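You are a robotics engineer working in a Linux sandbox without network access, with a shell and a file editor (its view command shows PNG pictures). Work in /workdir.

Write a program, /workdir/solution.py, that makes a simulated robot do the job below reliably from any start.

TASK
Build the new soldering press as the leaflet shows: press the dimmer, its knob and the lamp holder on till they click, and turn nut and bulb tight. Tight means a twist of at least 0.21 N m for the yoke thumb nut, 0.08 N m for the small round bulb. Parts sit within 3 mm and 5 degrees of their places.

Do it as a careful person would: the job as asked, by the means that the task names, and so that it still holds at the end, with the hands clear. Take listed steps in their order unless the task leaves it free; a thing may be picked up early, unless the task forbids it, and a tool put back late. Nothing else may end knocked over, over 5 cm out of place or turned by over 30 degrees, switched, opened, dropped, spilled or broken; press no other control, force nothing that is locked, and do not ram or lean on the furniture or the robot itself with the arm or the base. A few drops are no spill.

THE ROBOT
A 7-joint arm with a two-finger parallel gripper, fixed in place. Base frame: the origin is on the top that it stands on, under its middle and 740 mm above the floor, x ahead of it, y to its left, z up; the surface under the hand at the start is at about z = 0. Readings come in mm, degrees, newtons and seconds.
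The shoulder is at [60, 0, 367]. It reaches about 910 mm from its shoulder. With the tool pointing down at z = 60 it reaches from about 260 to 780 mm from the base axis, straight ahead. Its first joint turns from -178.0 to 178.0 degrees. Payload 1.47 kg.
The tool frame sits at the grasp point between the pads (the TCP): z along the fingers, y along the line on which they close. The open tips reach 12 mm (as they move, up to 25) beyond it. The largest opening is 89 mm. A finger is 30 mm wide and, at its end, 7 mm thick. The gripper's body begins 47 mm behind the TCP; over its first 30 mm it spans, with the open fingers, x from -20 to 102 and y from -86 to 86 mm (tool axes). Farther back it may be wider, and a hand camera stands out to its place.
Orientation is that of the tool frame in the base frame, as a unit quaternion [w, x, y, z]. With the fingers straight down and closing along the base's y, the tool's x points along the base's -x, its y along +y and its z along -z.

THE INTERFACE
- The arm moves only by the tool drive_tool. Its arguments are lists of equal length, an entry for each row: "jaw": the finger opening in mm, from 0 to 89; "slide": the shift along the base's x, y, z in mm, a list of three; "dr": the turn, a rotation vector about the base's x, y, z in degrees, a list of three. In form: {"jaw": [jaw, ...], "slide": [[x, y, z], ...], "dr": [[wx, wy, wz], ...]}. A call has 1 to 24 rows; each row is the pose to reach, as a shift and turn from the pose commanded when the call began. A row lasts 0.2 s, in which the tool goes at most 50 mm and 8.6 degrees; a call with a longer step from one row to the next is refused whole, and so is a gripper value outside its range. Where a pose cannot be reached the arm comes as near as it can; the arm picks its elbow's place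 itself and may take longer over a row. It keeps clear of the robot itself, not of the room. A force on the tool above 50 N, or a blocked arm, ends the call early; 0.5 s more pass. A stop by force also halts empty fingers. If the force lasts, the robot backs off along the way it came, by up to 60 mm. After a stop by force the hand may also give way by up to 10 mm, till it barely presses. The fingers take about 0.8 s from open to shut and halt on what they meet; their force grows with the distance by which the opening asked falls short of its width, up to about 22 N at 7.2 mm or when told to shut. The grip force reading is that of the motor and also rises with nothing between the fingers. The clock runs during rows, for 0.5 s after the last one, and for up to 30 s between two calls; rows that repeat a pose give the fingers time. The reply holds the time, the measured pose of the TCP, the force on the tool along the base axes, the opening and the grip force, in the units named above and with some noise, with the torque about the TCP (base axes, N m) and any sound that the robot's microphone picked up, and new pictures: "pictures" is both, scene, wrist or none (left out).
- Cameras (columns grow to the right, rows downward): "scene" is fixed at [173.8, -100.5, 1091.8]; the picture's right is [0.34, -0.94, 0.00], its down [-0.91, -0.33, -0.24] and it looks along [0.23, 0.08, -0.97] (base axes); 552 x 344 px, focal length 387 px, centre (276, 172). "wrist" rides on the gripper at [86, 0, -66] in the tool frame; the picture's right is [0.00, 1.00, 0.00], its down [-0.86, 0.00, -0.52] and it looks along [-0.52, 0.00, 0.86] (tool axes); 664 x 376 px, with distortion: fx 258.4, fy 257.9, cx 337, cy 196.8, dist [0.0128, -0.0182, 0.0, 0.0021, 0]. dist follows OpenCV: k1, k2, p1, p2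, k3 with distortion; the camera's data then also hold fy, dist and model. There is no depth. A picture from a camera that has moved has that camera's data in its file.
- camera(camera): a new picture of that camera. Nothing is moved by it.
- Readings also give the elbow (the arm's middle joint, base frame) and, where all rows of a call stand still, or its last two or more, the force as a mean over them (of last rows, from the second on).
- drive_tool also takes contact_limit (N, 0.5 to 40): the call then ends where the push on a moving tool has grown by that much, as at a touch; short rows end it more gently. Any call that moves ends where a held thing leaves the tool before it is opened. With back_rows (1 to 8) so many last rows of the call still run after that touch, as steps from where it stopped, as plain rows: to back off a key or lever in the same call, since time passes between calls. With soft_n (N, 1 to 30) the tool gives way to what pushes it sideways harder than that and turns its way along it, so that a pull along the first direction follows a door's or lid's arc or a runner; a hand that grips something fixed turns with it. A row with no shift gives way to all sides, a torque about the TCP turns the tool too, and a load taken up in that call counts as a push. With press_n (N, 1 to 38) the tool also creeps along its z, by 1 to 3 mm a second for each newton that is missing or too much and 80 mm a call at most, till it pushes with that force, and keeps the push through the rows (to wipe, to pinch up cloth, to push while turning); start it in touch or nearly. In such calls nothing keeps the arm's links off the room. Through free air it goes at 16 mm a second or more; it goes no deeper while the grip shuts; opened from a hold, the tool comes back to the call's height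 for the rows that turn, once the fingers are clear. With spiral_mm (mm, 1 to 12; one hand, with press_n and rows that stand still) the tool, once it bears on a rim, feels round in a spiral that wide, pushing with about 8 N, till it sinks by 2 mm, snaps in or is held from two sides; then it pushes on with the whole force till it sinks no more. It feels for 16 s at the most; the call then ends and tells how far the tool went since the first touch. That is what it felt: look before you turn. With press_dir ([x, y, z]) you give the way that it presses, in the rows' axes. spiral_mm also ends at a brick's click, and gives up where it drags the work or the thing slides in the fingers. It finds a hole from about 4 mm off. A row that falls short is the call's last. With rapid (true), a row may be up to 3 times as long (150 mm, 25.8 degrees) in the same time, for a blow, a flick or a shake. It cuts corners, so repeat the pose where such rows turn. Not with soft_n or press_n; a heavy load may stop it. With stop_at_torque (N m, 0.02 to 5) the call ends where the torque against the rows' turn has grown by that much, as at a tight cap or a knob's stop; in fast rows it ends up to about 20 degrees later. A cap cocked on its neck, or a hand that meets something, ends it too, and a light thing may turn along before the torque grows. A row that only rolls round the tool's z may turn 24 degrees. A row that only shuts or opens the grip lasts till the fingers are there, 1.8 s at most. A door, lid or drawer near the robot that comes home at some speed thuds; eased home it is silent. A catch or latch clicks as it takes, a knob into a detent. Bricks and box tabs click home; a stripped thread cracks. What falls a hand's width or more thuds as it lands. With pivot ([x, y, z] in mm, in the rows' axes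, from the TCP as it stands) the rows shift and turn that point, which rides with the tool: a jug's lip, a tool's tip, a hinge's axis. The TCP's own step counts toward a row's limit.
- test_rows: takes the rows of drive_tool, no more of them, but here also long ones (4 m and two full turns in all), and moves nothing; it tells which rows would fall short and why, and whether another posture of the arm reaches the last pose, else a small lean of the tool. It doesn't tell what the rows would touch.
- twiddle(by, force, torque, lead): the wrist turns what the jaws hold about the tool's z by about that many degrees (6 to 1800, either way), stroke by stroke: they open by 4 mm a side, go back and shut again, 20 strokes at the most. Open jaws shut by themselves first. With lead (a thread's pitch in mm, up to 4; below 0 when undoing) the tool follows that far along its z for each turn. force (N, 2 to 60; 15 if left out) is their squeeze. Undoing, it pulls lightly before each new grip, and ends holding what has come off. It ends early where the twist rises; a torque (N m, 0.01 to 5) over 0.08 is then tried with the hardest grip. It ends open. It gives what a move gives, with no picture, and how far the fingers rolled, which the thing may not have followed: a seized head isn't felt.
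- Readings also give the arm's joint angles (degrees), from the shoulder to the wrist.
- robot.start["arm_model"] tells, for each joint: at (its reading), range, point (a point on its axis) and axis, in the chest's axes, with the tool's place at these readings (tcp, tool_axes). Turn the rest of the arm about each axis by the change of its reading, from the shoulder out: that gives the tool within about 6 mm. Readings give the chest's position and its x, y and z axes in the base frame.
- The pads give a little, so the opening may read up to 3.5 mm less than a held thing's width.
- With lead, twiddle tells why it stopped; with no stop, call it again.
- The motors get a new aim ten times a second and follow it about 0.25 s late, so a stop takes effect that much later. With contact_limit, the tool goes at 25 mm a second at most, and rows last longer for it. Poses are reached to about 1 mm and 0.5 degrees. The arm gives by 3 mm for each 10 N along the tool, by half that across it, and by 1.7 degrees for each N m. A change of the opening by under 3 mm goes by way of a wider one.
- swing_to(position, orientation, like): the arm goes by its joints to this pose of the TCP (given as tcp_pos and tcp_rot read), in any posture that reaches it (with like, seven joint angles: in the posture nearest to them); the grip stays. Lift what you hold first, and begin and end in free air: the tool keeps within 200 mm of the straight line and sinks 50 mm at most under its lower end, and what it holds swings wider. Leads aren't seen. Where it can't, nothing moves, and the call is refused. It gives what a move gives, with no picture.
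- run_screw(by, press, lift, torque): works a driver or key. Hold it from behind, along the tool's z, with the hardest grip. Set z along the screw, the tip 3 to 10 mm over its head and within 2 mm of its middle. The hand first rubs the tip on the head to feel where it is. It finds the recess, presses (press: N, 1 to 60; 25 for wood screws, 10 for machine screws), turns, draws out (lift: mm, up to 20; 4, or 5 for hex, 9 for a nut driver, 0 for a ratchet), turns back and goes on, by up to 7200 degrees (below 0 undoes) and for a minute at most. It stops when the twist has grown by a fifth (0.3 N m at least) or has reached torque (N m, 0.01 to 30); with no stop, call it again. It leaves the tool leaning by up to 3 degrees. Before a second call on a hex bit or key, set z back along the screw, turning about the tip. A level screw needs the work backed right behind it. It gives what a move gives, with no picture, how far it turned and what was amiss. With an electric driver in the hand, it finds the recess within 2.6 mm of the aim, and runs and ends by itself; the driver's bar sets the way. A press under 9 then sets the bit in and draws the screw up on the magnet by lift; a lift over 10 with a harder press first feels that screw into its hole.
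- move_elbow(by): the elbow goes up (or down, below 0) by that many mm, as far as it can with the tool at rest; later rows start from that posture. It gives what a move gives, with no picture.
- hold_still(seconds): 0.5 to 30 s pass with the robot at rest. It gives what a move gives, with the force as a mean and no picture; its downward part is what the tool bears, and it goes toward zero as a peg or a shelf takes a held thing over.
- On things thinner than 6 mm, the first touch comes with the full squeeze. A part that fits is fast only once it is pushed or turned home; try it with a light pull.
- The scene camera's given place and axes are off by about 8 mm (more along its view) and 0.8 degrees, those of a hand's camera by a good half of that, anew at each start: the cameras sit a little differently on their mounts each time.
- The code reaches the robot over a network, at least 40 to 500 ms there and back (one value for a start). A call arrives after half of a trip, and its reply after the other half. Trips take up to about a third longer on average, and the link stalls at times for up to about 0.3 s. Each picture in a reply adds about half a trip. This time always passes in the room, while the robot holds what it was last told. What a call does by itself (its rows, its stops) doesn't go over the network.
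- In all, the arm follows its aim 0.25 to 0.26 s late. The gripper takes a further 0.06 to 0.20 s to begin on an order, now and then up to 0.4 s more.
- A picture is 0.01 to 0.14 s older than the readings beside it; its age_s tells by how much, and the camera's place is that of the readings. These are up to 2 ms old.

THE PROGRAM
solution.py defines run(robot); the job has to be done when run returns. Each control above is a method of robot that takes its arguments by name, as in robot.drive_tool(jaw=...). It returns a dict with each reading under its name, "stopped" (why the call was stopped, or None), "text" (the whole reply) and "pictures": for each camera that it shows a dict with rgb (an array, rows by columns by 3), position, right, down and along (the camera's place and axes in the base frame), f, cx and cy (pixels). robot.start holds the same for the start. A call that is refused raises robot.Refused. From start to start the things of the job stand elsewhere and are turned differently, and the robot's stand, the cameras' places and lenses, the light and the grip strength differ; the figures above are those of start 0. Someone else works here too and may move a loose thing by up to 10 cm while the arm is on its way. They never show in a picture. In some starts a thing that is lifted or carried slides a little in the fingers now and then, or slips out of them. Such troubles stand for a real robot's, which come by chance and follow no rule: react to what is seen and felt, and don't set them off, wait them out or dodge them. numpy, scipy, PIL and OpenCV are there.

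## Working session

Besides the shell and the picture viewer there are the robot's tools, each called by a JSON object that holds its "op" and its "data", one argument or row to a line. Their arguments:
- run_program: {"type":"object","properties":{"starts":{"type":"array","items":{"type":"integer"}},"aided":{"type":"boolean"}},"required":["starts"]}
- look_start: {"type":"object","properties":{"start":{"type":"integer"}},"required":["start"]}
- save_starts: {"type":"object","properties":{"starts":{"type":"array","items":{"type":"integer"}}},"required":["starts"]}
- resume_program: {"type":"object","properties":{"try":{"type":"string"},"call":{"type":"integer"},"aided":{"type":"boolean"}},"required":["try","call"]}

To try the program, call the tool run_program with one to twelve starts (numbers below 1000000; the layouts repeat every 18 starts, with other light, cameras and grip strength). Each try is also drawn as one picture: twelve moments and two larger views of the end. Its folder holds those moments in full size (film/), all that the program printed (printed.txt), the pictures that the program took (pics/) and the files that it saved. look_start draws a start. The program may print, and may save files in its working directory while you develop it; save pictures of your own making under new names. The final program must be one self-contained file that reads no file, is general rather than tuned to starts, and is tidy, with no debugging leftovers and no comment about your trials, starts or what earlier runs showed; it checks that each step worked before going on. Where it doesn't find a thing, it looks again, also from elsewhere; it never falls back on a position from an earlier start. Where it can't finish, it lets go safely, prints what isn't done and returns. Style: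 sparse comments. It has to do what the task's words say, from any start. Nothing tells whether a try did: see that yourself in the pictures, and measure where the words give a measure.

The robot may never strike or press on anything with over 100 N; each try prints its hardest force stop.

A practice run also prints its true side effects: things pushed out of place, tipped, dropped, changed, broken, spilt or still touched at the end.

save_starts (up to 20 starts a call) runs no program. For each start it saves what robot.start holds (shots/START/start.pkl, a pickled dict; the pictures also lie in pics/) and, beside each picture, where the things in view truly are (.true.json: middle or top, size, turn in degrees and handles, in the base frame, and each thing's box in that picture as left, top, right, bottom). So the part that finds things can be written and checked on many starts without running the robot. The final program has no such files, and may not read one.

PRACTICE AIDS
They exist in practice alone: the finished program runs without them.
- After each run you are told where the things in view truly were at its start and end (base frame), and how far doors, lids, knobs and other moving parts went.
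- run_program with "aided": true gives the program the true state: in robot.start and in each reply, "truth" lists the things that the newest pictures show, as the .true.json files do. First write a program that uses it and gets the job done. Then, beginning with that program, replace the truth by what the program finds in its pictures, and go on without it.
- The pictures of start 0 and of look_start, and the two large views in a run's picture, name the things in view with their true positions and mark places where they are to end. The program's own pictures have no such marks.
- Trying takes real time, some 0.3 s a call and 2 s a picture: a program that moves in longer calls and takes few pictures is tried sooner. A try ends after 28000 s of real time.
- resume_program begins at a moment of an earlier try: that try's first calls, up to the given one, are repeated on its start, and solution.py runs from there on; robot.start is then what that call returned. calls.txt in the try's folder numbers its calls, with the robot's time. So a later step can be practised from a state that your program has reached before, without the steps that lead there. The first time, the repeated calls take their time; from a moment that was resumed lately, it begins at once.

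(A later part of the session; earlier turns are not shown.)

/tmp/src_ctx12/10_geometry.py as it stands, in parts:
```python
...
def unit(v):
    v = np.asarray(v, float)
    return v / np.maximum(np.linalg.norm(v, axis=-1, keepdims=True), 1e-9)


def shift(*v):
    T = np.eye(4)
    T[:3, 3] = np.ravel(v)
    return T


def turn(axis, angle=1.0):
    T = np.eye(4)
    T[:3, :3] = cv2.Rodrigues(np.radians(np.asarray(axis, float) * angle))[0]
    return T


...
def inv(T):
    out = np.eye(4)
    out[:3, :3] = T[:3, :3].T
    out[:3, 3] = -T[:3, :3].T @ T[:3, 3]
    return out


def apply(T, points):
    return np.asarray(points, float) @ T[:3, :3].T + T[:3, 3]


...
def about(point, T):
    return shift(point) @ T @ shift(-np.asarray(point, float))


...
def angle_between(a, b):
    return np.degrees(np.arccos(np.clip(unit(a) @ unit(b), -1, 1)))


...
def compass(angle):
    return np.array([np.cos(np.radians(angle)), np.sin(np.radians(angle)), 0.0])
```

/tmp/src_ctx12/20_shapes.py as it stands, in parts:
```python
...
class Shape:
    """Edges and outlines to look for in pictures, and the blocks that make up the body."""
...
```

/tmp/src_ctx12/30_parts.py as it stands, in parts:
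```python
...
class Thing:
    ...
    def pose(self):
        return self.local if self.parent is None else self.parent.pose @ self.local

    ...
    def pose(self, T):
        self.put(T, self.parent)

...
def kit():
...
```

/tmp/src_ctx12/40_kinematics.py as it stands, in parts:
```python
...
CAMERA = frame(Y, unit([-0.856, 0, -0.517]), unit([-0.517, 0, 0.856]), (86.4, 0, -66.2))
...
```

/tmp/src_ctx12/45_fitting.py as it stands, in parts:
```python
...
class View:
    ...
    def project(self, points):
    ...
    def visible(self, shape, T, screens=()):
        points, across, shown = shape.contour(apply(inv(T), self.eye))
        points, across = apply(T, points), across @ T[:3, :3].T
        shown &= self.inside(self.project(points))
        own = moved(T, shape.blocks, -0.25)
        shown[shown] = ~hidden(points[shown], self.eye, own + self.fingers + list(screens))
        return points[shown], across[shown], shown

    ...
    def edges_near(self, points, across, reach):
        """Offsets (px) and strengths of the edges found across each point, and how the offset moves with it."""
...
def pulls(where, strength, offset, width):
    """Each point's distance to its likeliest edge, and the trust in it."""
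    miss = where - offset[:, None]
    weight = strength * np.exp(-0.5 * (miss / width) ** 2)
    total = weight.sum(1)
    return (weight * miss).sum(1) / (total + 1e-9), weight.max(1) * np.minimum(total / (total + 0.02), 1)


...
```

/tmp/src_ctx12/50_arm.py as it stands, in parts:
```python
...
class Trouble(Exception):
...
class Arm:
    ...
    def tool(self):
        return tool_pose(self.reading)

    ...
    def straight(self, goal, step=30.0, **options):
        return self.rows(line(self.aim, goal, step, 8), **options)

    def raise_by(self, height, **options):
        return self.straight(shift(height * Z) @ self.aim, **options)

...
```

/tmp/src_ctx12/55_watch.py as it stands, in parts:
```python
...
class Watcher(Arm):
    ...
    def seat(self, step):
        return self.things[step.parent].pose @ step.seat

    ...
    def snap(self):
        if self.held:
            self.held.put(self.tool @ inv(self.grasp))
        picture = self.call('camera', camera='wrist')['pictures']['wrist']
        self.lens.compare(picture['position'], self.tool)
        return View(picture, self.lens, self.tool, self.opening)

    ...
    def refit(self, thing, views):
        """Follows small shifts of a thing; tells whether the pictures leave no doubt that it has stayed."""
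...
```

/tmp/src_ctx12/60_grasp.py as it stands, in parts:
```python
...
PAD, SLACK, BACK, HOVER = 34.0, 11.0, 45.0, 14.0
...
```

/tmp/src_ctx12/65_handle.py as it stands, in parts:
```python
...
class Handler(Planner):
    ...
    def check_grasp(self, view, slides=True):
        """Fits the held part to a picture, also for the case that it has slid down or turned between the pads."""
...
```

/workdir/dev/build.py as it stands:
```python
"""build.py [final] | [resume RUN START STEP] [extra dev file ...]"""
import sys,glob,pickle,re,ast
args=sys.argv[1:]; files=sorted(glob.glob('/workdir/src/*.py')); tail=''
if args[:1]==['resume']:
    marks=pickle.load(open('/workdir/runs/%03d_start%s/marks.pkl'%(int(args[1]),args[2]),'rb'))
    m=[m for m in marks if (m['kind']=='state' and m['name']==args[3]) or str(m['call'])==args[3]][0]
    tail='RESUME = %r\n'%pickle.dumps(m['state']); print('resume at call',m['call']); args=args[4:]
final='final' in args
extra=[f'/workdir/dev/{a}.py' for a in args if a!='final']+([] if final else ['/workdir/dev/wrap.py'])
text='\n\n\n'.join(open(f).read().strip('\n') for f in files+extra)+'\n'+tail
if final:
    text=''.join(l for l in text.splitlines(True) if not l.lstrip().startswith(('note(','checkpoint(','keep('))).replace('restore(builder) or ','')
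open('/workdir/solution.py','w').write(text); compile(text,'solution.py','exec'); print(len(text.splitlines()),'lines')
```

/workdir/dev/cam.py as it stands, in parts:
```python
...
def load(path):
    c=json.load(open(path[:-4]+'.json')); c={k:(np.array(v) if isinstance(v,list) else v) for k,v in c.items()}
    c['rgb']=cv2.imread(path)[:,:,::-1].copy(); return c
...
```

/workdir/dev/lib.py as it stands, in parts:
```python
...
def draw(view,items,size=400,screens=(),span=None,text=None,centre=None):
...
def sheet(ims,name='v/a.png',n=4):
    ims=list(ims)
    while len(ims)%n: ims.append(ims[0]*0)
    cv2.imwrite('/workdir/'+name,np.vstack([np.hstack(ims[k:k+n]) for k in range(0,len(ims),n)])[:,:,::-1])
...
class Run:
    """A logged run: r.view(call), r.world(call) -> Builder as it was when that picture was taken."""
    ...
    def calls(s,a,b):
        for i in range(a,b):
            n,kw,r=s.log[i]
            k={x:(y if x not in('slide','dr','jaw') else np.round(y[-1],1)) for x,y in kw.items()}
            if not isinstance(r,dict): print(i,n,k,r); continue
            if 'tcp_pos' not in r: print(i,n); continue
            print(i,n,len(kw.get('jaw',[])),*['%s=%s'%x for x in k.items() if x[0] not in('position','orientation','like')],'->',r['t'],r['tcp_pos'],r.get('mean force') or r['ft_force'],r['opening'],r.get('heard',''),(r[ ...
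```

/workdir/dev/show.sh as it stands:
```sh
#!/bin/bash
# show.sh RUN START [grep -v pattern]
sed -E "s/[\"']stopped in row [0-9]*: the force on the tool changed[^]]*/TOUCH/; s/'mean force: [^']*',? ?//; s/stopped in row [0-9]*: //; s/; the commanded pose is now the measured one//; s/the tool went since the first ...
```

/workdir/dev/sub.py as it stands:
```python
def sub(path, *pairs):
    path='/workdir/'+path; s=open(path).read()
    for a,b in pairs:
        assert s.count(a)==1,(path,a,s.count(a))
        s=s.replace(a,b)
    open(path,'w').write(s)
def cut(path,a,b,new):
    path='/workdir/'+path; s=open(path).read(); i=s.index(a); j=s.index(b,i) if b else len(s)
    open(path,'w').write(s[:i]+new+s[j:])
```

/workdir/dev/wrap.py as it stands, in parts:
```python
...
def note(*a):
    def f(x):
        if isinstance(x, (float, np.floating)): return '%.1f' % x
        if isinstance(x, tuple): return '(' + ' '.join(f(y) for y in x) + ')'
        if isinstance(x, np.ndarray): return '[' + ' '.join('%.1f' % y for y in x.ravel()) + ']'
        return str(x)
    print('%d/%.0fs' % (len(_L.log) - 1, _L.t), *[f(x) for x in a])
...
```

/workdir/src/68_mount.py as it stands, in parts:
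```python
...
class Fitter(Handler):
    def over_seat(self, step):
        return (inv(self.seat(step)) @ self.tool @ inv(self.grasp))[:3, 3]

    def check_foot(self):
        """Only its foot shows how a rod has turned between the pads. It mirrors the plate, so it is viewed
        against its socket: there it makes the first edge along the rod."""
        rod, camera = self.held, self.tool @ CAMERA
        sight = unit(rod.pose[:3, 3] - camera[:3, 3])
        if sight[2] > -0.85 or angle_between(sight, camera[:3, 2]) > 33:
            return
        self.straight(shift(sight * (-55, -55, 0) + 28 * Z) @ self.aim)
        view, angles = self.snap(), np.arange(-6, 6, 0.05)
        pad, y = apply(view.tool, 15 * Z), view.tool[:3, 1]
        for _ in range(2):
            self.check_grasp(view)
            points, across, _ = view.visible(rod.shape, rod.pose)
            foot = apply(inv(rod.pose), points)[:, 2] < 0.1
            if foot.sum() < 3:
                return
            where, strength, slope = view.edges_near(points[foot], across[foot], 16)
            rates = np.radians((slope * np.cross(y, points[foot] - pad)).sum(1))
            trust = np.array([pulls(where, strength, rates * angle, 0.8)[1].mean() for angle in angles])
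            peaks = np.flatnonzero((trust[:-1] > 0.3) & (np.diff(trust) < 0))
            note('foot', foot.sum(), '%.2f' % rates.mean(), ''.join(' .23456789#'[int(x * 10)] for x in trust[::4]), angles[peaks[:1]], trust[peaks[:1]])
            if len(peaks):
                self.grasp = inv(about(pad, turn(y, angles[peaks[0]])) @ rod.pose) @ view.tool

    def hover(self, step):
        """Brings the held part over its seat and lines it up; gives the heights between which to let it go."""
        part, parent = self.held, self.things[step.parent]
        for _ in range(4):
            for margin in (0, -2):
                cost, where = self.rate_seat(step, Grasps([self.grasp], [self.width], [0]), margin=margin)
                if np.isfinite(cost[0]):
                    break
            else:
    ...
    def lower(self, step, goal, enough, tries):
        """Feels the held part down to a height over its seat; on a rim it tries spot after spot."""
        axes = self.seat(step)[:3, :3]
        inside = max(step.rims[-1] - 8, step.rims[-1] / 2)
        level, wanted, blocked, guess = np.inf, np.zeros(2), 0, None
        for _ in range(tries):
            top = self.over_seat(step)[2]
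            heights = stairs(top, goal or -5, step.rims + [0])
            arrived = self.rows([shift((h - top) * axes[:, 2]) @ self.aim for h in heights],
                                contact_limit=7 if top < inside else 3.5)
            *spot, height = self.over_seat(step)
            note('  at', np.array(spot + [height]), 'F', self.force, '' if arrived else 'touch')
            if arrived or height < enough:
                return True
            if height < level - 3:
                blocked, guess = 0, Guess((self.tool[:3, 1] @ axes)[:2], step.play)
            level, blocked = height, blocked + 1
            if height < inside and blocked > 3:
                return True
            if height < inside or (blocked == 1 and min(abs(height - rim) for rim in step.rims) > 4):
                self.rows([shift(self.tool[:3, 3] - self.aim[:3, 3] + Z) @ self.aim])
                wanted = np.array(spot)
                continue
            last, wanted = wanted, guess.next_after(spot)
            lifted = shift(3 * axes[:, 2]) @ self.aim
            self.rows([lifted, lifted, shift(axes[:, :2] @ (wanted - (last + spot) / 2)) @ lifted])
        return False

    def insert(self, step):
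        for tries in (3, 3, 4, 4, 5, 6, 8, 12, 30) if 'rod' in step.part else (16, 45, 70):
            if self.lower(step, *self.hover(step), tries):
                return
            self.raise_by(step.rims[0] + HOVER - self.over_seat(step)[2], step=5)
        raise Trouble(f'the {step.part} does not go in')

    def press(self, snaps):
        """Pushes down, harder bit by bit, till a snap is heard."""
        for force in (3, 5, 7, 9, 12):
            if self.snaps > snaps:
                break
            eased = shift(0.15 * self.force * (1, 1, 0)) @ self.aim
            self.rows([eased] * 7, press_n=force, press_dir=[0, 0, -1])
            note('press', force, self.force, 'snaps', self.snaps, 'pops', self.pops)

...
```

```bash
cd /workdir; cat > dev/rodshow.sh <<'E'
for s in ${@:2}; do echo == $s; bash dev/show.sh $1 $s "found\|refit\|held\|in hand\|close\|before\|plan" 150 | sed -E 's/ F \[.*\] ?(touch)?//' | awk '/  at /{printf "%s", substr($0,index($0,"[")) ; n=1; next} {if(n)print ""; n=0; print}' | cut -c1-200 | awk '/foot/{if($1==last){printf "   -> %s %s\n",$(NF-1),$NF; next}; last=$1; printf "%s",$0; next} {print}'; done
E
bash dev/rodshow.sh 36 51 25 29
```

```text
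== 51
34/72s ===== left rod
57/111s foot 4 2.10                            .24543.      .2344432...23444432. [-0.0] [0.5]   -> [-0.0] [0.6]
[-0.2 -0.3 -0.7]
68/130s CORRUPT -1.6
72/133s foot 4 2.10                                 .245532    .35532    ..24554 [1.1] [0.5]   -> [0.1] [0.7]
[0.3 -0.6 -0.2]
77/149s PUSHED -8.9 [0.7 0.4 -1.4]
83/155s foot 4 2.09                                        ....24553222333455432 [3.0] [0.6]   -> [-1.1] [0.7]
[0.2 0.9 35.1][-1.2 -0.6 35.1][-0.1 -0.7 35.3]
97/175s foot 4 2.11                            .368753.      234432....2445542.. [0.1] [0.8]   -> [-0.1] [0.8]
[-0.0 -0.1 0.2]
106/193s foot 4 2.11                            .23332..          .3443.    .2334 [-0.0] [0.4]   -> [-0.0] [0.3]
[-0.4 0.5 -0.0]
118/213s seated? left rod score 0.74 support 0.49 n 272 [0.5 0.5 -0.4] tilt 0.2
118/213s confirmed True
118/213s ===== right rod
141/251s foot 4 2.17                              ..22222333322.        ..2.  ... [1.4] [0.3]   -> [] []
[-0.4 0.7 -0.5]
146/266s CORRUPT 0.4
152/275s foot 5 1.89                            .2332.....2...       ..23432..    [-0.1] [0.4]   -> [0.0] [0.4]
[-0.2 -0.1 0.4]
157/290s PUSHED 9.0 [-0.1 -0.2 -3.0]
163/296s foot 4 2.19               2332.  .368974.  .357643.          .222.     . [-2.9] [0.4]   -> [0.0] [0.5]
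168/305s foot 4 2.17                              .222.           ..2........  .. [] []   -> [] []
[-1.0 -1.3 34.5][-0.2 -0.1 34.5][0.7 0.7 34.8]
182/330s foot 4 2.17                            .23443.             ....    .2333 [0.1] [0.5]   -> [0.0] [0.5]
[-1.1 0.6 -2.3]
193/349s foot 4 2.17                        ..2222344432.                   .2565 [0.1] [0.5]   -> [0.0] [0.5]
[-0.3 -0.7 3.1][-0.3 -0.2 -1.2]
204/370s seated? right rod score 0.74 support 0.49 n 272 [-0.3 -2.5 0.2] tilt 0.8
204/370s confirmed True
Not done: anvil, nest, dimmer, knob, holder, bulb, left rod, right rod, left spacer, right spacer, left spring, right spring, carriage, yoke, nut, gua
== 25
33/62s ===== left rod
58/100s foot 6 1.80                         ...246775322...                      [0.0] [0.8]   -> [-0.0] [0.8]
[-0.7 0.4 33.2][0.2 -1.2 33.0][0.3 0.8 33.1]
70/116s foot 6 1.81                      ...2223456643.                     ...  [0.0] [0.7]   -> [0.0] [0.7]
[-0.5 -0.2 32.9][0.2 0.7 -3.3]
75/131s CORRUPT 0.5
79/134s foot 6 1.81                     .222.      .222...                 ...   [] []   -> [] []
[-0.5 -0.5 32.9][-0.7 0.3 32.6][0.5 0.4 32.8]
93/152s foot 6 1.81                     .2..     .222.                   ....    [0.1] [0.3]   -> [] []
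[-0.7 0.7 32.6][-0.2 -0.4 -3.3]
109/177s PUSHED -8.8 [-0.6 0.5 -1.7]
115/182s foot 6 1.82                              ....2345653..           .22.    [1.4] [0.6]   -> [0.0] [0.8]
[-0.8 0.8 32.5][0.4 -0.5 32.4][0.2 0.2 32.4]
128/199s foot 6 1.85                         ...2356652.                          [0.1] [0.7]   -> [0.0] [0.7]
[-0.8 -0.2 31.9][0.1 0.6 31.7][0.0 0.5 31.8]
140/216s foot 6 1.85                           ..2355432..                        [0.2] [0.6]   -> [0.0] [0.6]
[-0.5 1.4 31.4][-1.1 1.2 32.3][-0.0 0.8 -3.5]
159/241s foot 6 1.84                         ..23577532...232.    ...222322222... [-0.1] [0.8]   -> [-0.0] [0.8]
[-0.1 -0.7 33.4][0.4 -0.2 33.3][-0.2 0.8 33.2]
173/258s foot 6 1.84                           .2345542.                     .    [0.1] [0.6]   -> [0.0] [0.6]
[-0.6 0.4 32.6][0.0 -0.9 32.7][0.7 -0.3 32.7]
196/284s foot 6 1.85                           .2356542.                     ..   [0.0] [0.6]   -> [-0.0] [0.6]
[-0.0 0.2 32.3][-0.4 -0.5 32.5][0.3 0.5 32.3][1.8 -1.8 32.5]
211/304s foot 6 1.84                         ...2467642..                  ...... [-0.0] [0.8]   -> [-0.0] [0.8]
[-0.5 0.5 32.4][0.4 -0.6 32.3][0.2 0.9 32.3][-1.4 -0.5 32.1]
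226/323s foot 6 1.84                           .2356542..                    ..   [-0.0] [0.6]   -> [-0.0] [0.7]
[0.0 -0.8 32.2][0.5 0.8 32.3][-0.6 0.5 32.3][-0.5 0.3 32.1][0.9 -0.4 32.3]
253/354s foot 6 1.84                           .246653..                          [-0.1] [0.7]   -> [-0.0] [0.7]
[0.3 -0.1 32.3][-0.3 -0.9 32.2][1.5 0.6 32.1][-1.1 1.0 32.2][-0.0 1.4 32.3][-0.9 -0.3 32.0]
276/382s foot 6 1.84                            .246542..                    ..   [0.0] [0.6]   -> [-0.0] [0.6]
[0.1 0.2 32.0][0.4 -0.2 31.9][-0.3 -0.2 31.9][0.7 0.8 31.8][-0.0 -1.0 32.1][-1.2 0.9 32.1][-1.5 -0.7 31.9][-0.5 1.3 31.9]
301/415s foot 6 1.85                           .2467642..                         [-0.0] [0.7]   -> [-0.0] [0.7]
[-0.2 -0.6 31.8][0.4 0.6 32.0][0.1 0.3 32.1][-1.2 -0.4 31.9][-0.6 0.6 31.8][1.8 0.3 32.0][1.3 -2.4 31.8][1.6 -0.3 31.9][-0.2 -1.5 32.1][0.3 -0.1 31.8][1.0 0.9 31.8][-0.0 2.1 31.7]
333/456s foot 6 1.85                            .2356542..                        [0.2] [0.6]   -> [0.0] [0.6]
[1.2 -0.6 31.7][0.6 -0.2 31.5][-2.0 1.1 31.6][-0.5 0.4 31.5][-0.4 -1.1 31.5][0.6 0.5 -4.5]
363/494s seated? left rod score 0.68 support 0.43 n 270 [0.4 -0.4 -0.3] tilt 0.2
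363/494s confirmed True
363/494s ===== right rod
386/525s foot 4 2.14                             ....    .23222..    ..2.         [1.6] [0.3]   -> [] []
[-0.4 -0.1 35.0][0.3 0.0 35.1][-0.2 1.2 35.0]
409/550s foot 4 2.17                     .332. ...  .23332.       ....        ... [-1.7] [0.3]   -> [0.1] [0.5]
[-0.4 1.4 -0.6]
414/564s CORRUPT 0.2
418/566s foot 4 2.15                           23443..246653.      ...          . [-0.4] [0.5]   -> [0.0] [0.6]
[-0.8 1.0 35.0][-0.4 0.2 35.1][0.5 -0.2 35.0]
440/591s foot 4 2.15                              ..2..        .3332    ..222..   [2.8] [0.4]   -> [-0.0] [0.6]
[0.1 0.3 33.1][-0.6 -0.1 32.9][0.3 -0.7 33.4]
453/608s foot 4 2.17                .3432    .2344332..23332.       .22.          [-2.6] [0.4]   -> [0.1] [0.5]
[0.4 -1.1 7.8][-0.3 1.0 4.3][-0.4 0.6 3.8][-0.2 0.2 3.7]
469/631s foot 4 2.15                                 .246542.     .222.           [1.0] [0.6]   -> [0.0] [0.7]
[0.2 -0.4 -2.9]
481/651s PUSHED -8.8 [0.2 -0.3 -1.1]
487/656s foot 4 2.15                                        ..   .22..    ....... [] []   -> [] []
[-0.9 -0.1 35.0][0.3 -0.1 35.1][-0.1 1.3 35.0]
499/673s foot 4 2.15                                      .222.   .22.         .. [] []   -> [] []
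[0.0 0.7 34.4][-0.4 -1.0 34.7][-0.3 0.3 34.5]
518/695s foot 4 2.15                                    .222..   .22.      .....  [] []   -> [1.5] [0.3]
[-0.4 -0.9 -1.7]
532/714s foot 4 2.17                               ....         ..2.       .22.   [] []   -> [] []
[0.1 0.2 33.4][-0.6 -0.0 33.1][0.9 -1.0 0.7]
546/735s seated? right rod score 0.68 support 0.43 n 272 [0.7 0.5 -0.9] tilt 0.2
546/735s confirmed True
Not done: anvil, nest, dimmer, knob, holder, bulb, left rod, right rod, left spacer, right spacer, left spring, right spring, carriage, yoke, nut, gua
== 29
33/67s ===== left rod
59/104s foot 4 2.16                               .22..                    ..    [] []   -> [] []
[-0.7 0.5 -0.8]
64/118s CORRUPT 1.2
68/121s foot 4 2.18                    .222.    .34332..        ..2......22.     [0.0] [0.4]   -> [-1.8] [0.3]
[-1.0 0.9 34.3][0.2 -0.5 34.4][0.6 0.4 34.4]
83/142s foot 4 2.17                             23553.       ..2.     ... ....   [0.1] [0.6]   -> [0.0] [0.6]
[-0.9 -0.6 -1.1]
93/162s PUSHED -8.8 [-0.8 -1.7 7.5]
99/168s foot 4 2.16                                    .2332..2..   .22.         [1.5] [0.4]   -> [-0.0] [0.5]
[-0.7 0.5 35.1][-0.1 0.1 -0.9]
113/190s foot 4 2.18                            ..35542.       ..2.      .222.    [0.2] [0.6]   -> [0.0] [0.6]
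[-0.0 0.4 -1.9]
123/208s seated? left rod score 0.66 support 0.41 n 270 [-0.1 -2.3 -1.0] tilt 0.6
123/208s confirmed True
123/208s ===== right rod
148/245s foot 4 2.20                            .23554322.    .35542...233..23322 [0.2] [0.6]   -> [0.0] [0.5]
[0.2 0.8 -0.4]
152/258s CORRUPT 0.4
156/261s foot 4 2.21                        .232.2588742.    .245432..2332.222... [-1.0] [0.3]   -> [0.1] [0.5]
[-0.1 1.3 35.5][-1.4 -0.2 -0.6]
169/285s PUSHED -8.8 [1.1 -0.1 -1.3]
175/291s foot 4 2.19                                       ...  .222. ..23222..22 [4.4] [0.3]   -> [-1.5] [0.6]
179/295s foot 4 2.22                            .23455332.      .24432        ... [0.2] [0.5]   -> [0.1] [0.6]
[0.0 0.1 -0.2]
186/310s foot 4 2.22                            .357752.       .2443.    .233443. [0.1] [0.8]   -> [0.0] [0.8]
[-0.6 0.2 -0.5]
198/329s seated? right rod score 0.78 support 0.53 n 272 [0.3 0.7 -0.5] tilt 0.2
198/329s confirmed True
Not done: anvil, nest, dimmer, knob, holder, bulb, left rod, right rod, left spacer, right spacer, left spring, right spring, carriage, yoke, nut, gua
```

```bash
cd /workdir && cat > /tmp/e.py <<'E'
exec(open('/workdir/dev/sub.py').read())
cut('src/68_mount.py',"    def check_foot(self):","    def hover(self, step):",'''    def check_foot(self):
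        """Only its foot shows how a rod has turned between the pads. It mirrors the plate, so it is viewed
        against its socket, whose own edges lie elsewhere in each picture."""
        rod, camera, above = self.held, self.tool @ CAMERA, self.aim
        sight = unit(rod.pose[:3, 3] - camera[:3, 3])
        if sight[2] > -0.85 or angle_between(sight, camera[:3, 2]) > 33:
            return
        angles, trust = np.arange(-6, 6, 0.05), 0
        for back in (0, -3.5, -7, -14):
            self.straight(shift(sight * (-55, -55, 0) + back * unit(sight * (-1, -1, 0)) + 28 * Z) @ above)
            view, pad, y = self.snap(), apply(self.tool, 15 * Z), self.tool[:3, 1]
            points, across, _ = view.visible(rod.shape, rod.pose)
            foot = apply(inv(rod.pose), points)[:, 2] < 0.1
            if foot.sum() < 3:
                return
            where, strength, slope = view.edges_near(points[foot], across[foot], 16)
            rates = np.radians((slope * np.cross(y, points[foot] - pad)).sum(1))
            trust += np.array([pulls(where, strength, rates * angle, 0.8)[1].mean() for angle in angles])
            note('view', ''.join(' .23456789#'[int(pulls(where, strength, rates * x, 0.8)[1].mean() * 10)] for x in angles[::4]))
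        first = np.argmax((trust[:-1] > 0.7 * trust.max()) & (np.diff(trust) < 0))
        note('foot', ''.join(' .23456789#'[int(x * 2.5)] for x in trust[::4]), angles[first], trust[first])
        if trust[first] > 0.6:
            self.grasp = inv(about(pad, turn(y, angles[first])) @ rod.pose) @ self.tool

''')
sub('src/68_mount.py',
("    def hover(self, step):","    def hover(self, step, tapped):"),
("""            self.check_grasp(view)
            if parent is not self.base:
                self.refit(parent, [view])
            if 'rod' in part.name:
                self.check_foot()
""","""            if tapped:
                self.check_foot()
            else:
                self.check_grasp(view)
            if parent is not self.base:
                self.refit(parent, [view])
"""))
cut('src/68_mount.py',"    def insert(self, step):","    def press(self, snaps):",'''    def insert(self, step):
        """Each tap on its socket turns a rod a little, so it gets few at a time; they tell how far down it reaches."""
        rod, tapped = step.part.endswith('rod'), False
        for tries in (3, 3, 4, 4, 5, 6, 8, 12, 30) if rod else (16, 45, 70):
            if self.lower(step, *self.hover(step, tapped), tries):
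                return
            excess = self.level - step.rims[0]
            tapped = rod and excess > -6
            if tapped:
                self.grasp = shift(0, 0, excess + 0.6) @ self.grasp
            self.raise_by(step.rims[0] + HOVER - self.over_seat(step)[2], step=5)
        raise Trouble(f'the {step.part} does not go in')

''')
E
python /tmp/e.py; grep -n "level" src/68_mount.py
```

```text
89:        level, wanted, blocked, guess = np.inf, np.zeros(2), 0, None
99:            if height < level - 3:
101:            level, blocked = height, blocked + 1
119:            excess = self.level - step.rims[0]
```

```bash
cd /workdir && cat > /tmp/e.py <<'E'
exec(open('/workdir/dev/sub.py').read())
sub('src/68_mount.py',
("""        for back in (0, -3.5, -7, -14):
            self.straight(shift(sight * (-55, -55, 0) + back * unit(sight * (-1, -1, 0)) + 28 * Z) @ above)
""","""        for bearing in range(0, 360, 72):
            self.straight(shift(sight * (-42, -42, 0) + 6 * compass(bearing) + 28 * Z) @ above)
"""),
("int(x * 2.5)","int(x * 2)"),("if trust[first] > 0.6:","if trust[first] > 0.7:"),
('''        """Feels the held part down to a height over its seat; on a rim it tries spot after spot."""''',
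 '''        """Feels the held part down to a height over its seat. On a rim it tries spot after spot; if all fail, it
        gives that rim's height."""'''),
("""            if arrived or height < enough:
                return True
""","""            if arrived or height < enough:
                return None
"""),
("""            if height < inside and blocked > 3:
                return True
""","""            if height < inside and blocked > 3:
                return None
"""),
("""(last + spot) / 2)) @ lifted])
        return False
""","""(last + spot) / 2)) @ lifted])
        return level
"""),
("""            if self.lower(step, *self.hover(step, tapped), tries):
                return
            excess = self.level - step.rims[0]
            tapped = rod and excess > -6
            if tapped:
                self.grasp = shift(0, 0, excess + 0.6) @ self.grasp
""","""            level = self.lower(step, *self.hover(step, tapped), tries)
            if level is None:
                return
            tapped = rod and level > step.rims[0] - 6
            if tapped:
                self.grasp = shift(0, 0, level + 0.6 - step.rims[0]) @ self.grasp
"""))
E
python /tmp/e.py; python dev/build.py rodtest
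```

```text
2377 lines
```

{"op": "run_program", "data": {
  "starts": [25,51,33]
}}

```text
start 25: the program ran to its end; ended at 371 s after 271 calls; force stops 0; side effects: none; picture: runs/037_start25/film.png
truly, at the start (base frame, mm): pegged anvil middle [599.0, 78.0, 19.0], turned 145.0 degrees; plug nest middle [294.0, 167.0, 6.0], turned -110.0 degrees; guide rod middle [713.0, 379.0, 103.0], turned -141.0 degrees; nylon spacer middle [635.0, 477.0, 43.0], turned -141.0 degrees; return spring middle [673.0, 430.0, 50.0], turned -141.0 degrees; guide rod middle [670.0, 344.0, 103.0], turned -141.0 degrees; nylon spacer middle [591.0, 442.0, 43.0], turned -141.0 degrees; return spring middle [629.0, 395.0, 50.0], turned -141.0 degrees; pine carriage middle [666.0, 156.0, 17.0], turned -139.0 degrees; top yoke middle [372.0, 338.0, 6.0], turned 23.0 degrees; heat guard middle [209.0, 188.0, 16.0], turned 102.0 degrees; press iron middle [738.0, 303.0, 138.0], turned -141.0 degrees; yoke thumb nut middle [341.0, 75.0, 8.0], turned -148.0 degrees; dimmer unit middle [453.0, 11.0, 16.0], turned -100.0 degrees; heat knob middle [544.0, -18.0, 9.0], turned -79.0 degrees; plug-in lamp holder middle [526.0, 49.0, 21.0], turned 131.0 degrees
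truly, at the end (base frame, mm): pegged anvil middle [599.0, 78.0, 19.0], turned 145.0 degrees; plug nest middle [294.0, 167.0, 6.0], turned -110.0 degrees; guide rod middle [551.0, 223.0, 119.0], turned 138.0 degrees; nylon spacer middle [635.0, 477.0, 43.0], turned -141.0 degrees; return spring middle [673.0, 430.0, 50.0], turned -141.0 degrees; guide rod middle [491.0, 163.0, 119.0], turned 162.0 degrees; nylon spacer middle [591.0, 442.0, 43.0], turned -141.0 degrees; return spring middle [629.0, 395.0, 50.0], turned -141.0 degrees; pine carriage middle [666.0, 156.0, 17.0], turned -139.0 degrees; top yoke middle [372.0, 338.0, 6.0], turned 23.0 degrees; heat guard middle [209.0, 188.0, 16.0], turned 102.0 degrees; press iron middle [738.0, 303.0, 138.0], turned -141.0 degrees; yoke thumb nut middle [341.0, 75.0, 8.0], turned -148.0 degrees; dimmer unit middle [453.0, 11.0, 16.0], turned -100.0 degrees; heat knob middle [544.0, -18.0, 9.0], turned -79.0 degrees; plug-in lamp holder middle [526.0, 49.0, 21.0], turned 131.0 degrees
wall 341 cpu 53 calls 272
, right rod, left spacer, right spacer, left spring, right spring, carriage, yoke, nut, guard, iron

start 51: the program ran to its end; ended at 404 s after 257 calls; force stops 0; side effects: none; picture: runs/037_start51/film.png
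truly, at the start (base frame, mm): pegged anvil middle [364.0, -77.0, 19.0], turned 167.0 degrees; plug nest middle [238.0, -170.0, 6.0], turned -54.0 degrees; guide rod middle [716.0, -348.0, 103.0], turned 180.0 degrees; nylon spacer middle [717.0, -223.0, 43.0], turned 180.0 degrees; return spring middle [717.0, -283.0, 50.0], turned 180.0 degrees; guide rod middle [660.0, -348.0, 103.0], turned 180.0 degrees; nylon spacer middle [661.0, -223.0, 43.0], turned 180.0 degrees; return spring middle [661.0, -283.0, 50.0], turned 180.0 degrees; pine carriage middle [551.0, -411.0, 17.0], turned -177.0 degrees; top yoke middle [410.0, -439.0, 6.0], turned -103.0 degrees; heat guard middle [221.0, -282.0, 24.0], turned -176.0 degrees; press iron middle [688.0, -423.0, 138.0], turned 180.0 degrees; yoke thumb nut middle [350.0, -159.0, 8.0], turned 23.0 degrees; dimmer unit middle [296.0, -301.0, 16.0], turned 3.0 degrees; heat knob middle [307.0, -473.0, 9.0], turned 173.0 degrees; plug-in lamp holder middle [276.0, -392.0, 21.0], turned -152.0 degrees
truly, at the end (base frame, mm): pegged anvil middle [364.0, -77.0, 19.0], turned 167.0 degrees; plug nest middle [238.0, -170.0, 6.0], turned -54.0 degrees; guide rod middle [497.0, -282.0, 119.0], turned -68.0 degrees; nylon spacer middle [717.0, -223.0, 43.0], turned 180.0 degrees; return spring middle [717.0, -283.0, 50.0], turned 180.0 degrees; guide rod middle [413.0, -282.0, 119.0], turned -168.0 degrees; nylon spacer middle [661.0, -223.0, 43.0], turned 180.0 degrees; return spring middle [661.0, -283.0, 50.0], turned 180.0 degrees; pine carriage middle [551.0, -411.0, 17.0], turned -177.0 degrees; top yoke middle [410.0, -439.0, 6.0], turned -103.0 degrees; heat guard middle [221.0, -282.0, 24.0], turned -176.0 degrees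; press iron middle [688.0, -423.0, 138.0], turned 180.0 degrees; yoke thumb nut middle [350.0, -159.0, 8.0], turned 23.0 degrees; dimmer unit middle [296.0, -301.0, 16.0], turned 3.0 degrees; heat knob middle [307.0, -473.0, 9.0], turned 173.0 degrees; plug-in lamp holder middle [276.0, -392.0, 21.0], turned -152.0 degrees
wall 354 cpu 53 calls 258
, right rod, left spacer, right spacer, left spring, right spring, carriage, yoke, nut, guard, iron

start 33: the program ran to its end; ended at 568 s after 451 calls; force stops 0; side effects: sp rod0 is still touched; picture: runs/037_start33/film.png
truly, at the start (base frame, mm): pegged anvil middle [364.0, -77.0, 19.0], turned 167.0 degrees; plug nest middle [238.0, -170.0, 6.0], turned -54.0 degrees; guide rod middle [716.0, -348.0, 103.0], turned 180.0 degrees; nylon spacer middle [717.0, -223.0, 43.0], turned 180.0 degrees; return spring middle [717.0, -283.0, 50.0], turned 180.0 degrees; guide rod middle [660.0, -348.0, 103.0], turned 180.0 degrees; nylon spacer middle [661.0, -223.0, 43.0], turned 180.0 degrees; return spring middle [661.0, -283.0, 50.0], turned 180.0 degrees; pine carriage middle [551.0, -411.0, 17.0], turned -177.0 degrees; top yoke middle [410.0, -439.0, 6.0], turned -103.0 degrees; heat guard middle [221.0, -282.0, 24.0], turned -176.0 degrees; press iron middle [688.0, -423.0, 138.0], turned 180.0 degrees; yoke thumb nut middle [350.0, -159.0, 8.0], turned 23.0 degrees; dimmer unit middle [296.0, -301.0, 16.0], turned 3.0 degrees; heat knob middle [307.0, -473.0, 9.0], turned 173.0 degrees; plug-in lamp holder middle [276.0, -392.0, 21.0], turned -152.0 degrees
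truly, at the end (base frame, mm): pegged anvil middle [364.0, -77.0, 19.0], turned 167.0 degrees; plug nest middle [238.0, -170.0, 6.0], turned -54.0 degrees; guide rod middle [493.0, -292.0, 133.0], turned -74.0 degrees; nylon spacer middle [717.0, -223.0, 43.0], turned 180.0 degrees; return spring middle [717.0, -283.0, 50.0], turned 180.0 degrees; guide rod middle [660.0, -348.0, 103.0], turned 180.0 degrees; nylon spacer middle [661.0, -223.0, 43.0], turned 180.0 degrees; return spring middle [661.0, -283.0, 50.0], turned 180.0 degrees; pine carriage middle [551.0, -411.0, 17.0], turned -177.0 degrees; top yoke middle [410.0, -439.0, 6.0], turned -103.0 degrees; heat guard middle [221.0, -282.0, 24.0], turned -176.0 degrees; press iron middle [688.0, -423.0, 138.0], turned 180.0 degrees; yoke thumb nut middle [350.0, -159.0, 8.0], turned 23.0 degrees; dimmer unit middle [296.0, -301.0, 16.0], turned 3.0 degrees; plug-in lamp holder middle [276.0, -392.0, 21.0], turned -152.0 degrees; new press base middle [455.0, -270.0, 115.0], turned 180.0 degrees
wall 534 cpu 58 calls 452
, right rod, left spacer, right spacer, left spring, right spring, carriage, yoke, nut, guard, iron
```

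```bash
cd /workdir; cat > dev/rodshow.sh <<'E'
for s in ${@:2}; do echo == $s; bash dev/show.sh $1 $s "found\|refit\|held\|in hand\|close\|before\|plan\| view" 150 | sed -E 's/ F \[.*\] ?(touch)?//' | awk '/  at /{printf "%s", substr($0,index($0,"[")) ; n=1; next} {if(n)print ""; n=0; print}' | cut -c1-200; done
E
bash dev/rodshow.sh 37 25 51 33
```

```text
== 25
33/69s ===== left rod
[-0.3 -0.4 33.7][0.4 0.2 -2.2]
62/119s CORRUPT -1.3
[-0.2 -0.6 32.7][-0.0 1.1 32.6][0.6 0.1 32.4]
84/138s foot                              ..245542...                     0.7 2.7
[-0.1 0.6 -0.7]
92/154s PUSHED -8.9 [-0.7 0.7 -1.2]
[-0.6 1.1 35.1][0.1 -0.6 35.1][0.1 1.0 35.2]
116/176s foot                                  .....23332..                2.0 1.9
[-0.5 0.1 -1.1][-0.4 0.2 -0.3]
138/209s seated? left rod score 0.59 support 0.34 n 270 [-1.0 5.6 -0.3] tilt 1.9
138/209s confirmed True
138/209s ===== right rod
[-0.4 -0.1 -1.1]
169/254s CORRUPT -0.5
[-0.2 0.2 -0.3]
182/273s PUSHED 8.9 [0.2 1.0 -1.8]
[-0.5 1.0 33.4][-0.5 -0.4 33.6][0.5 0.3 33.4]
206/295s foot              ........      ........................   .....  -2.3 0.8
[0.2 0.2 35.1][-0.6 -1.0 35.1][-0.0 -0.4 35.0]
227/315s foot                       .....                   ....    .....  -1.3 0.9
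[-0.4 1.9 13.2][-0.9 0.7 -0.9][-0.4 0.5 6.4][-0.2 0.9 4.0][-0.1 0.7 3.2][-0.5 0.3 -1.7]
268/369s seated? right rod score 0.72 support 0.47 n 272 [0.1 -0.0 -1.3] tilt 0.2
268/369s confirmed True
Not done: anvil, nest, dimmer, knob, holder, bulb, left rod, right rod, left spacer, right spacer, left spring, right spring, carriage, yoke, nut, gua
== 51
35/80s ===== left rod
[0.4 -0.4 -1.4]
61/128s CORRUPT -0.1
[-0.3 -0.6 -0.8]
72/148s PUSHED -8.8 [-0.3 0.9 -1.2]
[-0.5 0.2 36.4][0.6 -0.5 36.3][0.9 0.8 36.2]
106/184s foot                                    .222.........2222......22 1.4 1.3
[-0.2 0.4 -0.8][-0.1 0.0 -0.7]
136/228s seated? left rod score 0.72 support 0.47 n 270 [1.0 1.0 -0.6] tilt 0.2
136/228s confirmed True
136/228s ===== right rod
[1.2 0.5 35.1][-0.4 0.3 -0.7]
164/279s CORRUPT -2.4
[-0.5 0.2 35.2][1.5 -0.2 35.5][0.6 -1.1 35.6]
187/304s foot                                     ...2222222..........     2.0 1.1
[0.2 0.2 -1.3]
196/322s PUSHED -9.0 [0.5 -0.4 -1.0]
[-0.3 -0.7 36.7][-0.7 0.3 36.7][0.8 0.3 36.7]
224/352s foot                                       .232.... ...........   2.0 1.5
[-0.6 1.3 34.7][-0.9 0.2 -1.0][0.7 -0.4 1.1]
254/401s seated? right rod score 0.75 support 0.50 n 272 [-0.6 -2.6 -0.2] tilt 0.8
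254/401s confirmed True
Not done: anvil, nest, dimmer, knob, holder, bulb, left rod, right rod, left spacer, right spacer, left spring, right spring, carriage, yoke, nut, gua
== 33
34/75s ===== left rod
[0.8 1.7 35.9][-0.3 0.0 -0.2]
61/121s CORRUPT -2.2
[-0.2 -0.5 36.3][0.3 1.0 35.9][0.6 -0.2 36.3]
87/145s foot                                      .22...2.......22222...2 1.7 1.1
[-0.7 0.2 34.8][0.3 -0.2 -1.0]
95/163s PUSHED -8.9 [-0.6 0.4 -1.8]
[-0.2 1.0 36.9][0.2 0.6 37.1][-0.1 0.4 37.1]
121/188s foot                                         ..................22 5.7 1.3
133/196s foot            .222.   ....    ..             .................  -3.4 1.4
145/202s foot                           .2345532.    ............22.....22 0.0 2.8
[0.6 0.7 -0.7][0.2 0.5 38.9][-0.2 0.3 39.1][-0.3 -0.5 39.0]
182/243s foot                           .234432.       ..............    . -0.1 2.4
[-8.9 7.0 71.1][-16.3 13.5 34.9][-5.2 4.3 35.0]
204/269s foot    .         ..........                 ..22................ -2.0 0.9
[-0.6 0.9 34.7][-0.4 0.3 34.6][0.7 -1.0 34.6][-0.3 0.3 34.4]
228/294s foot                 ....                  ........222222..  .... 2.0 0.9
[-0.8 0.4 34.3][0.6 1.2 34.6][0.4 -0.5 34.1][-0.5 -0.6 34.4]
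252/319s foot                  .....                 .............22... .. 2.4 1.0
[0.3 0.7 34.8][-0.8 0.7 34.9][0.7 -0.5 34.9][0.1 -1.6 35.1][-1.4 -0.7 34.8]
278/347s foot                 ....                  ...................... -2.6 0.8
[0.2 0.2 36.0][-1.6 -0.0 36.0][0.0 -0.5 35.9][0.3 0.8 35.8][-0.1 -1.2 35.8][-0.8 0.5 35.7]
306/378s foot            .........                   .....222.....2....... 2.2 1.0
[0.2 0.2 34.5][-0.8 0.5 34.2][0.6 -0.7 34.6][-1.0 -1.3 34.9][-1.0 -0.8 34.6][0.6 0.6 34.7][-0.3 -0.5 34.9][-0.2 1.7 34.5]
343/419s foot   ...              ...      ...         .........    ....  . -5.5 0.6
[-0.3 0.4 35.3][0.5 -0.6 35.1][-0.6 0.2 35.1][0.6 0.6 35.0][-0.9 -1.2 35.4][-0.8 -0.2 35.0][0.1 1.0 35.2][0.5 -1.0 35.4][1.0 0.6 35.2][1.0 1.7 35.3][-0.4 -2.4 35.2][-0.9 1.2 35.1]
389/473s foot                     ....               ..........    ....    -1.6 0.7
[-0.1 -0.4 35.7][-0.8 0.9 36.0][-0.0 0.4 35.8][1.0 0.9 35.7][-1.4 -0.9 35.6][0.9 -1.3 35.7][0.6 0.5 35.7][0.8 -1.7 35.7][-0.4 -2.0 35.4][0.4 -0.2 35.6][-0.7 -0.3 35.7][0.1 1.4 35.7][1.6 0.4 35.7][-0.9
the left rod does not go in
Not done: anvil, nest, dimmer, knob, holder, bulb, left rod, right rod, left spacer, right spacer, left spring, right spring, carriage, yoke, nut, gua
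```

```bash
cd /workdir && awk -F/ '$1>=145 && $1<=228' runs/037_start33/notes.txt | cut -c1-170; cat > /tmp/a.py <<'E'
exec(open('/workdir/dev/lib.py').read())
r=Run(37,33); r.calls(182,196)
ims=[]
for c in [c for c in r.views if 110<=c<=252][:40]:
    v=r.views[c]; T=v.tool@inv(r.states[c]['grasp']); rod=kit()['left rod']
    im=draw(v,[(Shape(),T)],150,span=60,centre=T[:3,3],text='%d'%c)
    P=v.project(v.visible(rod.shape,T)[0]); c=v.project(T[:3,3]); k=150/60
    for u in (P-c)*k+75: cv2.circle(im,tuple(int(a*8) for a in u),4,(0,255,255),-1,cv2.LINE_AA,3)
    ims.append(im)
sheet(ims,n=10)
E
python /tmp/a.py
```

```text
145/202s view                           .2355532.    .......        ....22
145/202s foot                           .2345532.    ............22.....22 0.0 2.8
148/211s   at [0.6 0.7 -0.7] F [-0.7 -0.1 -2.0] touch
151/215s refit base 0.75 n 850 [-0.0 -0.3 -0.0] [0.0 -0.0 -0.0]
151/215s in hand left rod n 82 0.28 [0.0 0.1 0.0] 0.0 0.28 [0.0 0.1 0.0] 0.0 0.30 [-0.7 0.1 7.0] 1.4 
151/215s held left rod 0.28 [0.0 0.1 0.0]
164/228s   at [0.2 0.5 38.9] F [-0.6 -0.6 1.3] touch
166/231s   at [-0.2 0.3 39.1] F [-0.2 0.1 -1.9] touch
168/234s   at [-0.3 -0.5 39.0] F [-0.6 0.3 -1.9] touch
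172/238s refit base 0.76 n 868 [-0.1 0.1 -0.0] [0.0 -0.0 0.0]
174/239s view                             .232.                           
176/240s view                           .357753.      .23322..2234332....2
178/241s view                           .234432.          ..2..   .22.  ..
180/242s view                            245542.     .22.........         
182/243s view                           .23432          .22332.    ......2
182/243s foot                           .234432.       ..............    . -0.1 2.4
185/248s   at [-8.9 7.0 71.1] F [-1.0 -0.4 0.6] touch
187/255s   at [-16.3 13.5 34.9] F [0.2 0.4 -0.3] touch
189/258s   at [-5.2 4.3 35.0] F [1.7 -1.9 -0.1] touch
194/263s refit base 0.76 n 850 [0.0 -0.1 0.0] [0.0 -0.0 0.0]
196/265s view                                  ..        .2...22.  ..222..
198/266s view .2332.        ....22332.                .333322222344442...2
200/267s view                                                ......       
202/268s view              .... .23432               .2222.......         
204/269s view    .......2332222222..            .....234432...  ....   .23
204/269s foot    .         ..........                 ..22................ -2.0 0.9
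208/275s   at [-0.6 0.9 34.7] F [-0.2 -0.8 -0.3] touch
210/278s   at [-0.4 0.3 34.6] F [-0.4 -0.2 0.5] touch
212/281s   at [0.7 -1.0 34.6] F [-0.1 -0.8 -0.5] touch
214/284s   at [-0.3 0.3 34.4] F [-0.7 0.7 0.2] touch
218/288s refit base 0.75 n 839 [0.0 0.1 -0.0] [0.0 -0.0 -0.0]
220/290s view  ...         ..2222222.      ....           .2223344432.... 
222/291s view ..              .22.   .23332.       .2333222344555432.   ..
224/292s view       ....   ....                                ....   ...2
226/293s view       ..22222.    .                 .23322...222....     .22
228/294s view                                        ..2222..         .22.
228/294s foot                 ....                  ........222222..  .... 2.0 0.9
182 camera
183 drive_tool 9 jaw=0.0 slide=[ -8.   -5.3 -36.4] dr=[ 0.1 -0.   0. ] -> 245.7 [505.9, -289.4, 260.8] [-1.9, 1.2, 37.2] 8.5  
184 drive_tool 1 jaw=0.0 slide=[ -6.1   5.6 -29. ] dr=[0. 0. 0.] contact_limit=5 -> 246.8 [505.5, -289.8, 260.8] [-0.9, -0.3, 0.2] 7.7  stopped in row 1: the force on the tool 
185 drive_tool 24 jaw=0.0 slide=[ -0.1  -0.1 -66.4] dr=[0. 0. 0.] contact_limit=3.5 -> 248.0 [505.7, -288.5, 261.4] [-1.0, -0.4, 0.6] 7.7  stopped in row 3: the force on the tool 
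186 drive_tool 1 jaw=0.0 slide=[ 8.1 -6.7 30.5] dr=[0. 0. 0.] -> 249.1 [512.9, -294.9, 291.2] [0.4, -0.2, -1.8] 7.7  
187 drive_tool 24 jaw=0.0 slide=[ -0.1  -0.1 -68.6] dr=[0. 0. 0.] contact_limit=3.5 -> 255.1 [512.3, -295.1, 225.2] [0.2, 0.4, -0.3] 7.7  stopped in row 24: the force on the tool
188 drive_tool 3 jaw=0.0 slide=[-12.6  10.3   3. ] dr=[0. 0. 0.] -> 256.4 [500.3, -285.2, 230.0] [1.6, -1.9, 0.7] 8.5  
189 drive_tool 23 jaw=0.0 slide=[ -0.1  -0.1 -44.7] dr=[0. 0. 0.] contact_limit=3.5 -> 258.2 [500.6, -284.3, 225.3] [1.7, -1.9, -0.1] 8.5  stopped in row 6: the force on the tool 
190 drive_tool 3 jaw=0.0 slide=[-2.6  2.2  3. ] dr=[0. 0. 0.] -> 259.5 [497.8, -282.3, 228.1] [2.3, -1.0, -1.6] 8.5  
191 drive_tool 3 jaw=0.0 slide=[ 0.   0.  11.8] dr=[0. 0. 0.] -> 260.7 [496.9, -281.7, 240.4] [-0.5, 0.8, -1.2] 8.1  
192 drive_tool 3 jaw=0.0 slide=[ 7.1 -5.7 -0.2] dr=[-0.  0. -0.] -> 262.0 [504.7, -287.4, 239.4] [-0.3, -0.8, -1.9] 8.1  
193 drive_tool 3 jaw=0.0 slide=[-7.1  5.6  0.5] dr=[ 0.2  0.3 -0.1] -> 263.3 [497.4, -282.3, 240.6] [-1.6, -0.2, -1.6] 8.1  
194 camera
195 drive_tool 2 jaw=0.0 slide=[12.3 10.7 28. ] dr=[0. 0. 0.] -> 264.6 [509.8, -271.7, 267.7] [0.2, -0.6, -1.8] 8.1  
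```

View /workdir/v/a.png

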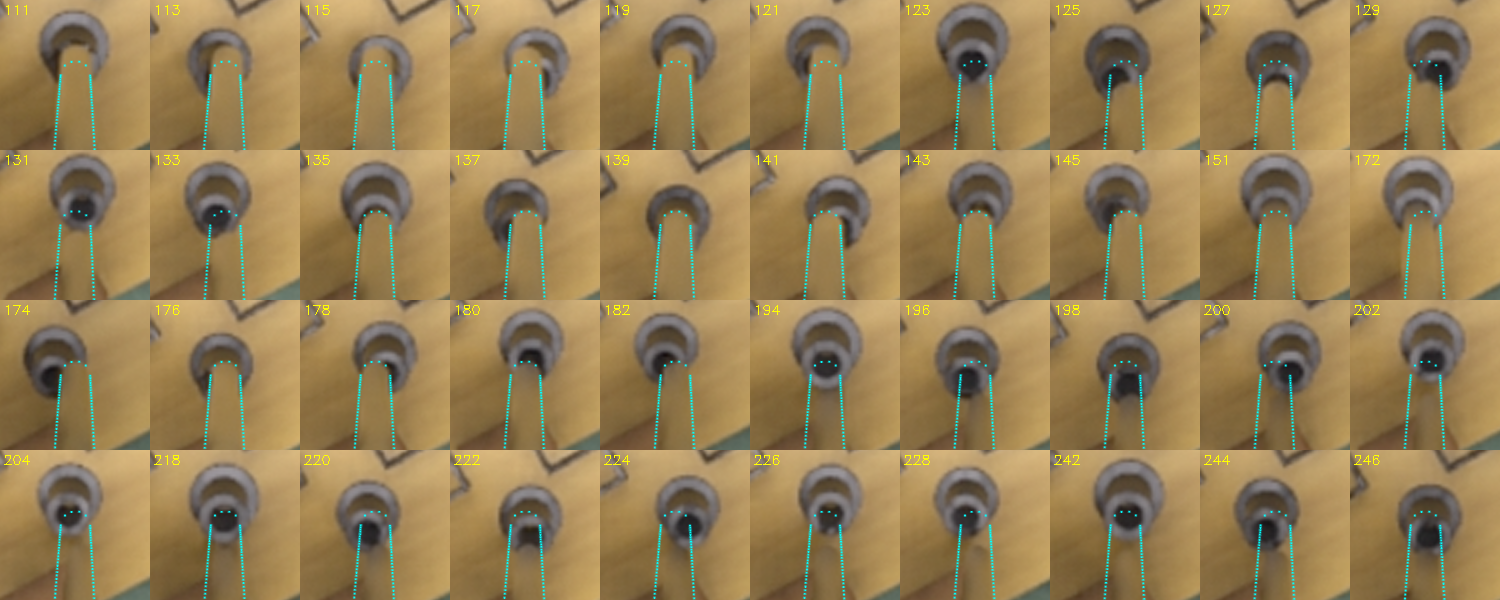

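```bash
cd /workdir && cat > /tmp/a.py <<'E'
import glob,re,collections,pickle,numpy as np
D=collections.defaultdict(list)
for d in sorted(glob.glob('/workdir/runs/03[0234]_*')):
    log=pickle.load(open(d+'/log.pkl','rb')); marks=pickle.load(open(d+'/marks.pkl','rb'))
    for m in marks:
        st=m.get('state')
        if m['kind']=='picture' and st['held']:
            o=[r['opening'] for n,k,r in log[:m['call']] if isinstance(r,dict) and 'opening' in r][-1]
            D[st['held'].split()[-1],round(float(st['width']),1)].append(o)
for k,v in sorted(D.items()): print(k,len(v),np.round(np.percentile(v,[0,5,50,100]),1))
E
python /tmp/a.py; grep -h "slipped" runs/03[02]_*/notes.txt runs/02*_*/notes.txt | sort | uniq -c
```

```text
('anvil', 30.0) 4 [29.9 29.9 30.  30.1]
('anvil', 40.0) 56 [39.6 39.7 40.  40.3]
('bulb', 44.6) 46 [43.7 43.8 44.2 44.8]
('carriage', 28.0) 2 [27.9 27.9 27.9 27.9]
('carriage', 44.0) 40 [43.7 43.7 44.  44.3]
('dimmer', 30.0) 17 [29.7 29.7 30.  30.1]
('dimmer', 54.0) 34 [53.6 53.7 54.  54.3]
('guard', 40.0) 44 [38.2 38.3 39.4 40.1]
('holder', 36.0) 62 [34.5 34.7 35.4 36.2]
('iron', 26.0) 38 [26.4 26.5 26.8 27. ]
('knob', 22.0) 50 [21.2 21.4 21.8 22.1]
('nest', 26.0) 49 [25.8 25.8 26.  26.3]
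('nest', 40.0) 7 [39.8 39.8 39.9 40.1]
('nut', 29.8) 50 [28.7 29.  29.5 30.3]
('rod', 12.0) 98 [11.4 11.7 12.  12.4]
('spacer', 20.8) 87 [20.1 20.2 20.6 21. ]
('spring', 19.0) 77 [17.8 17.9 18.3 18.9]
('yoke', 26.0) 9 [25.7 25.7 26.  26.1]
('yoke', 32.0) 32 [31.7 31.8 32.  32.3]
      1 TROUBLE right rod: the right rod slipped out of the fingers
      1 anvil: the anvil slipped out of the fingers
      1 holder: the holder slipped out of the fingers
      1 yoke: the yoke slipped out of the fingers
```

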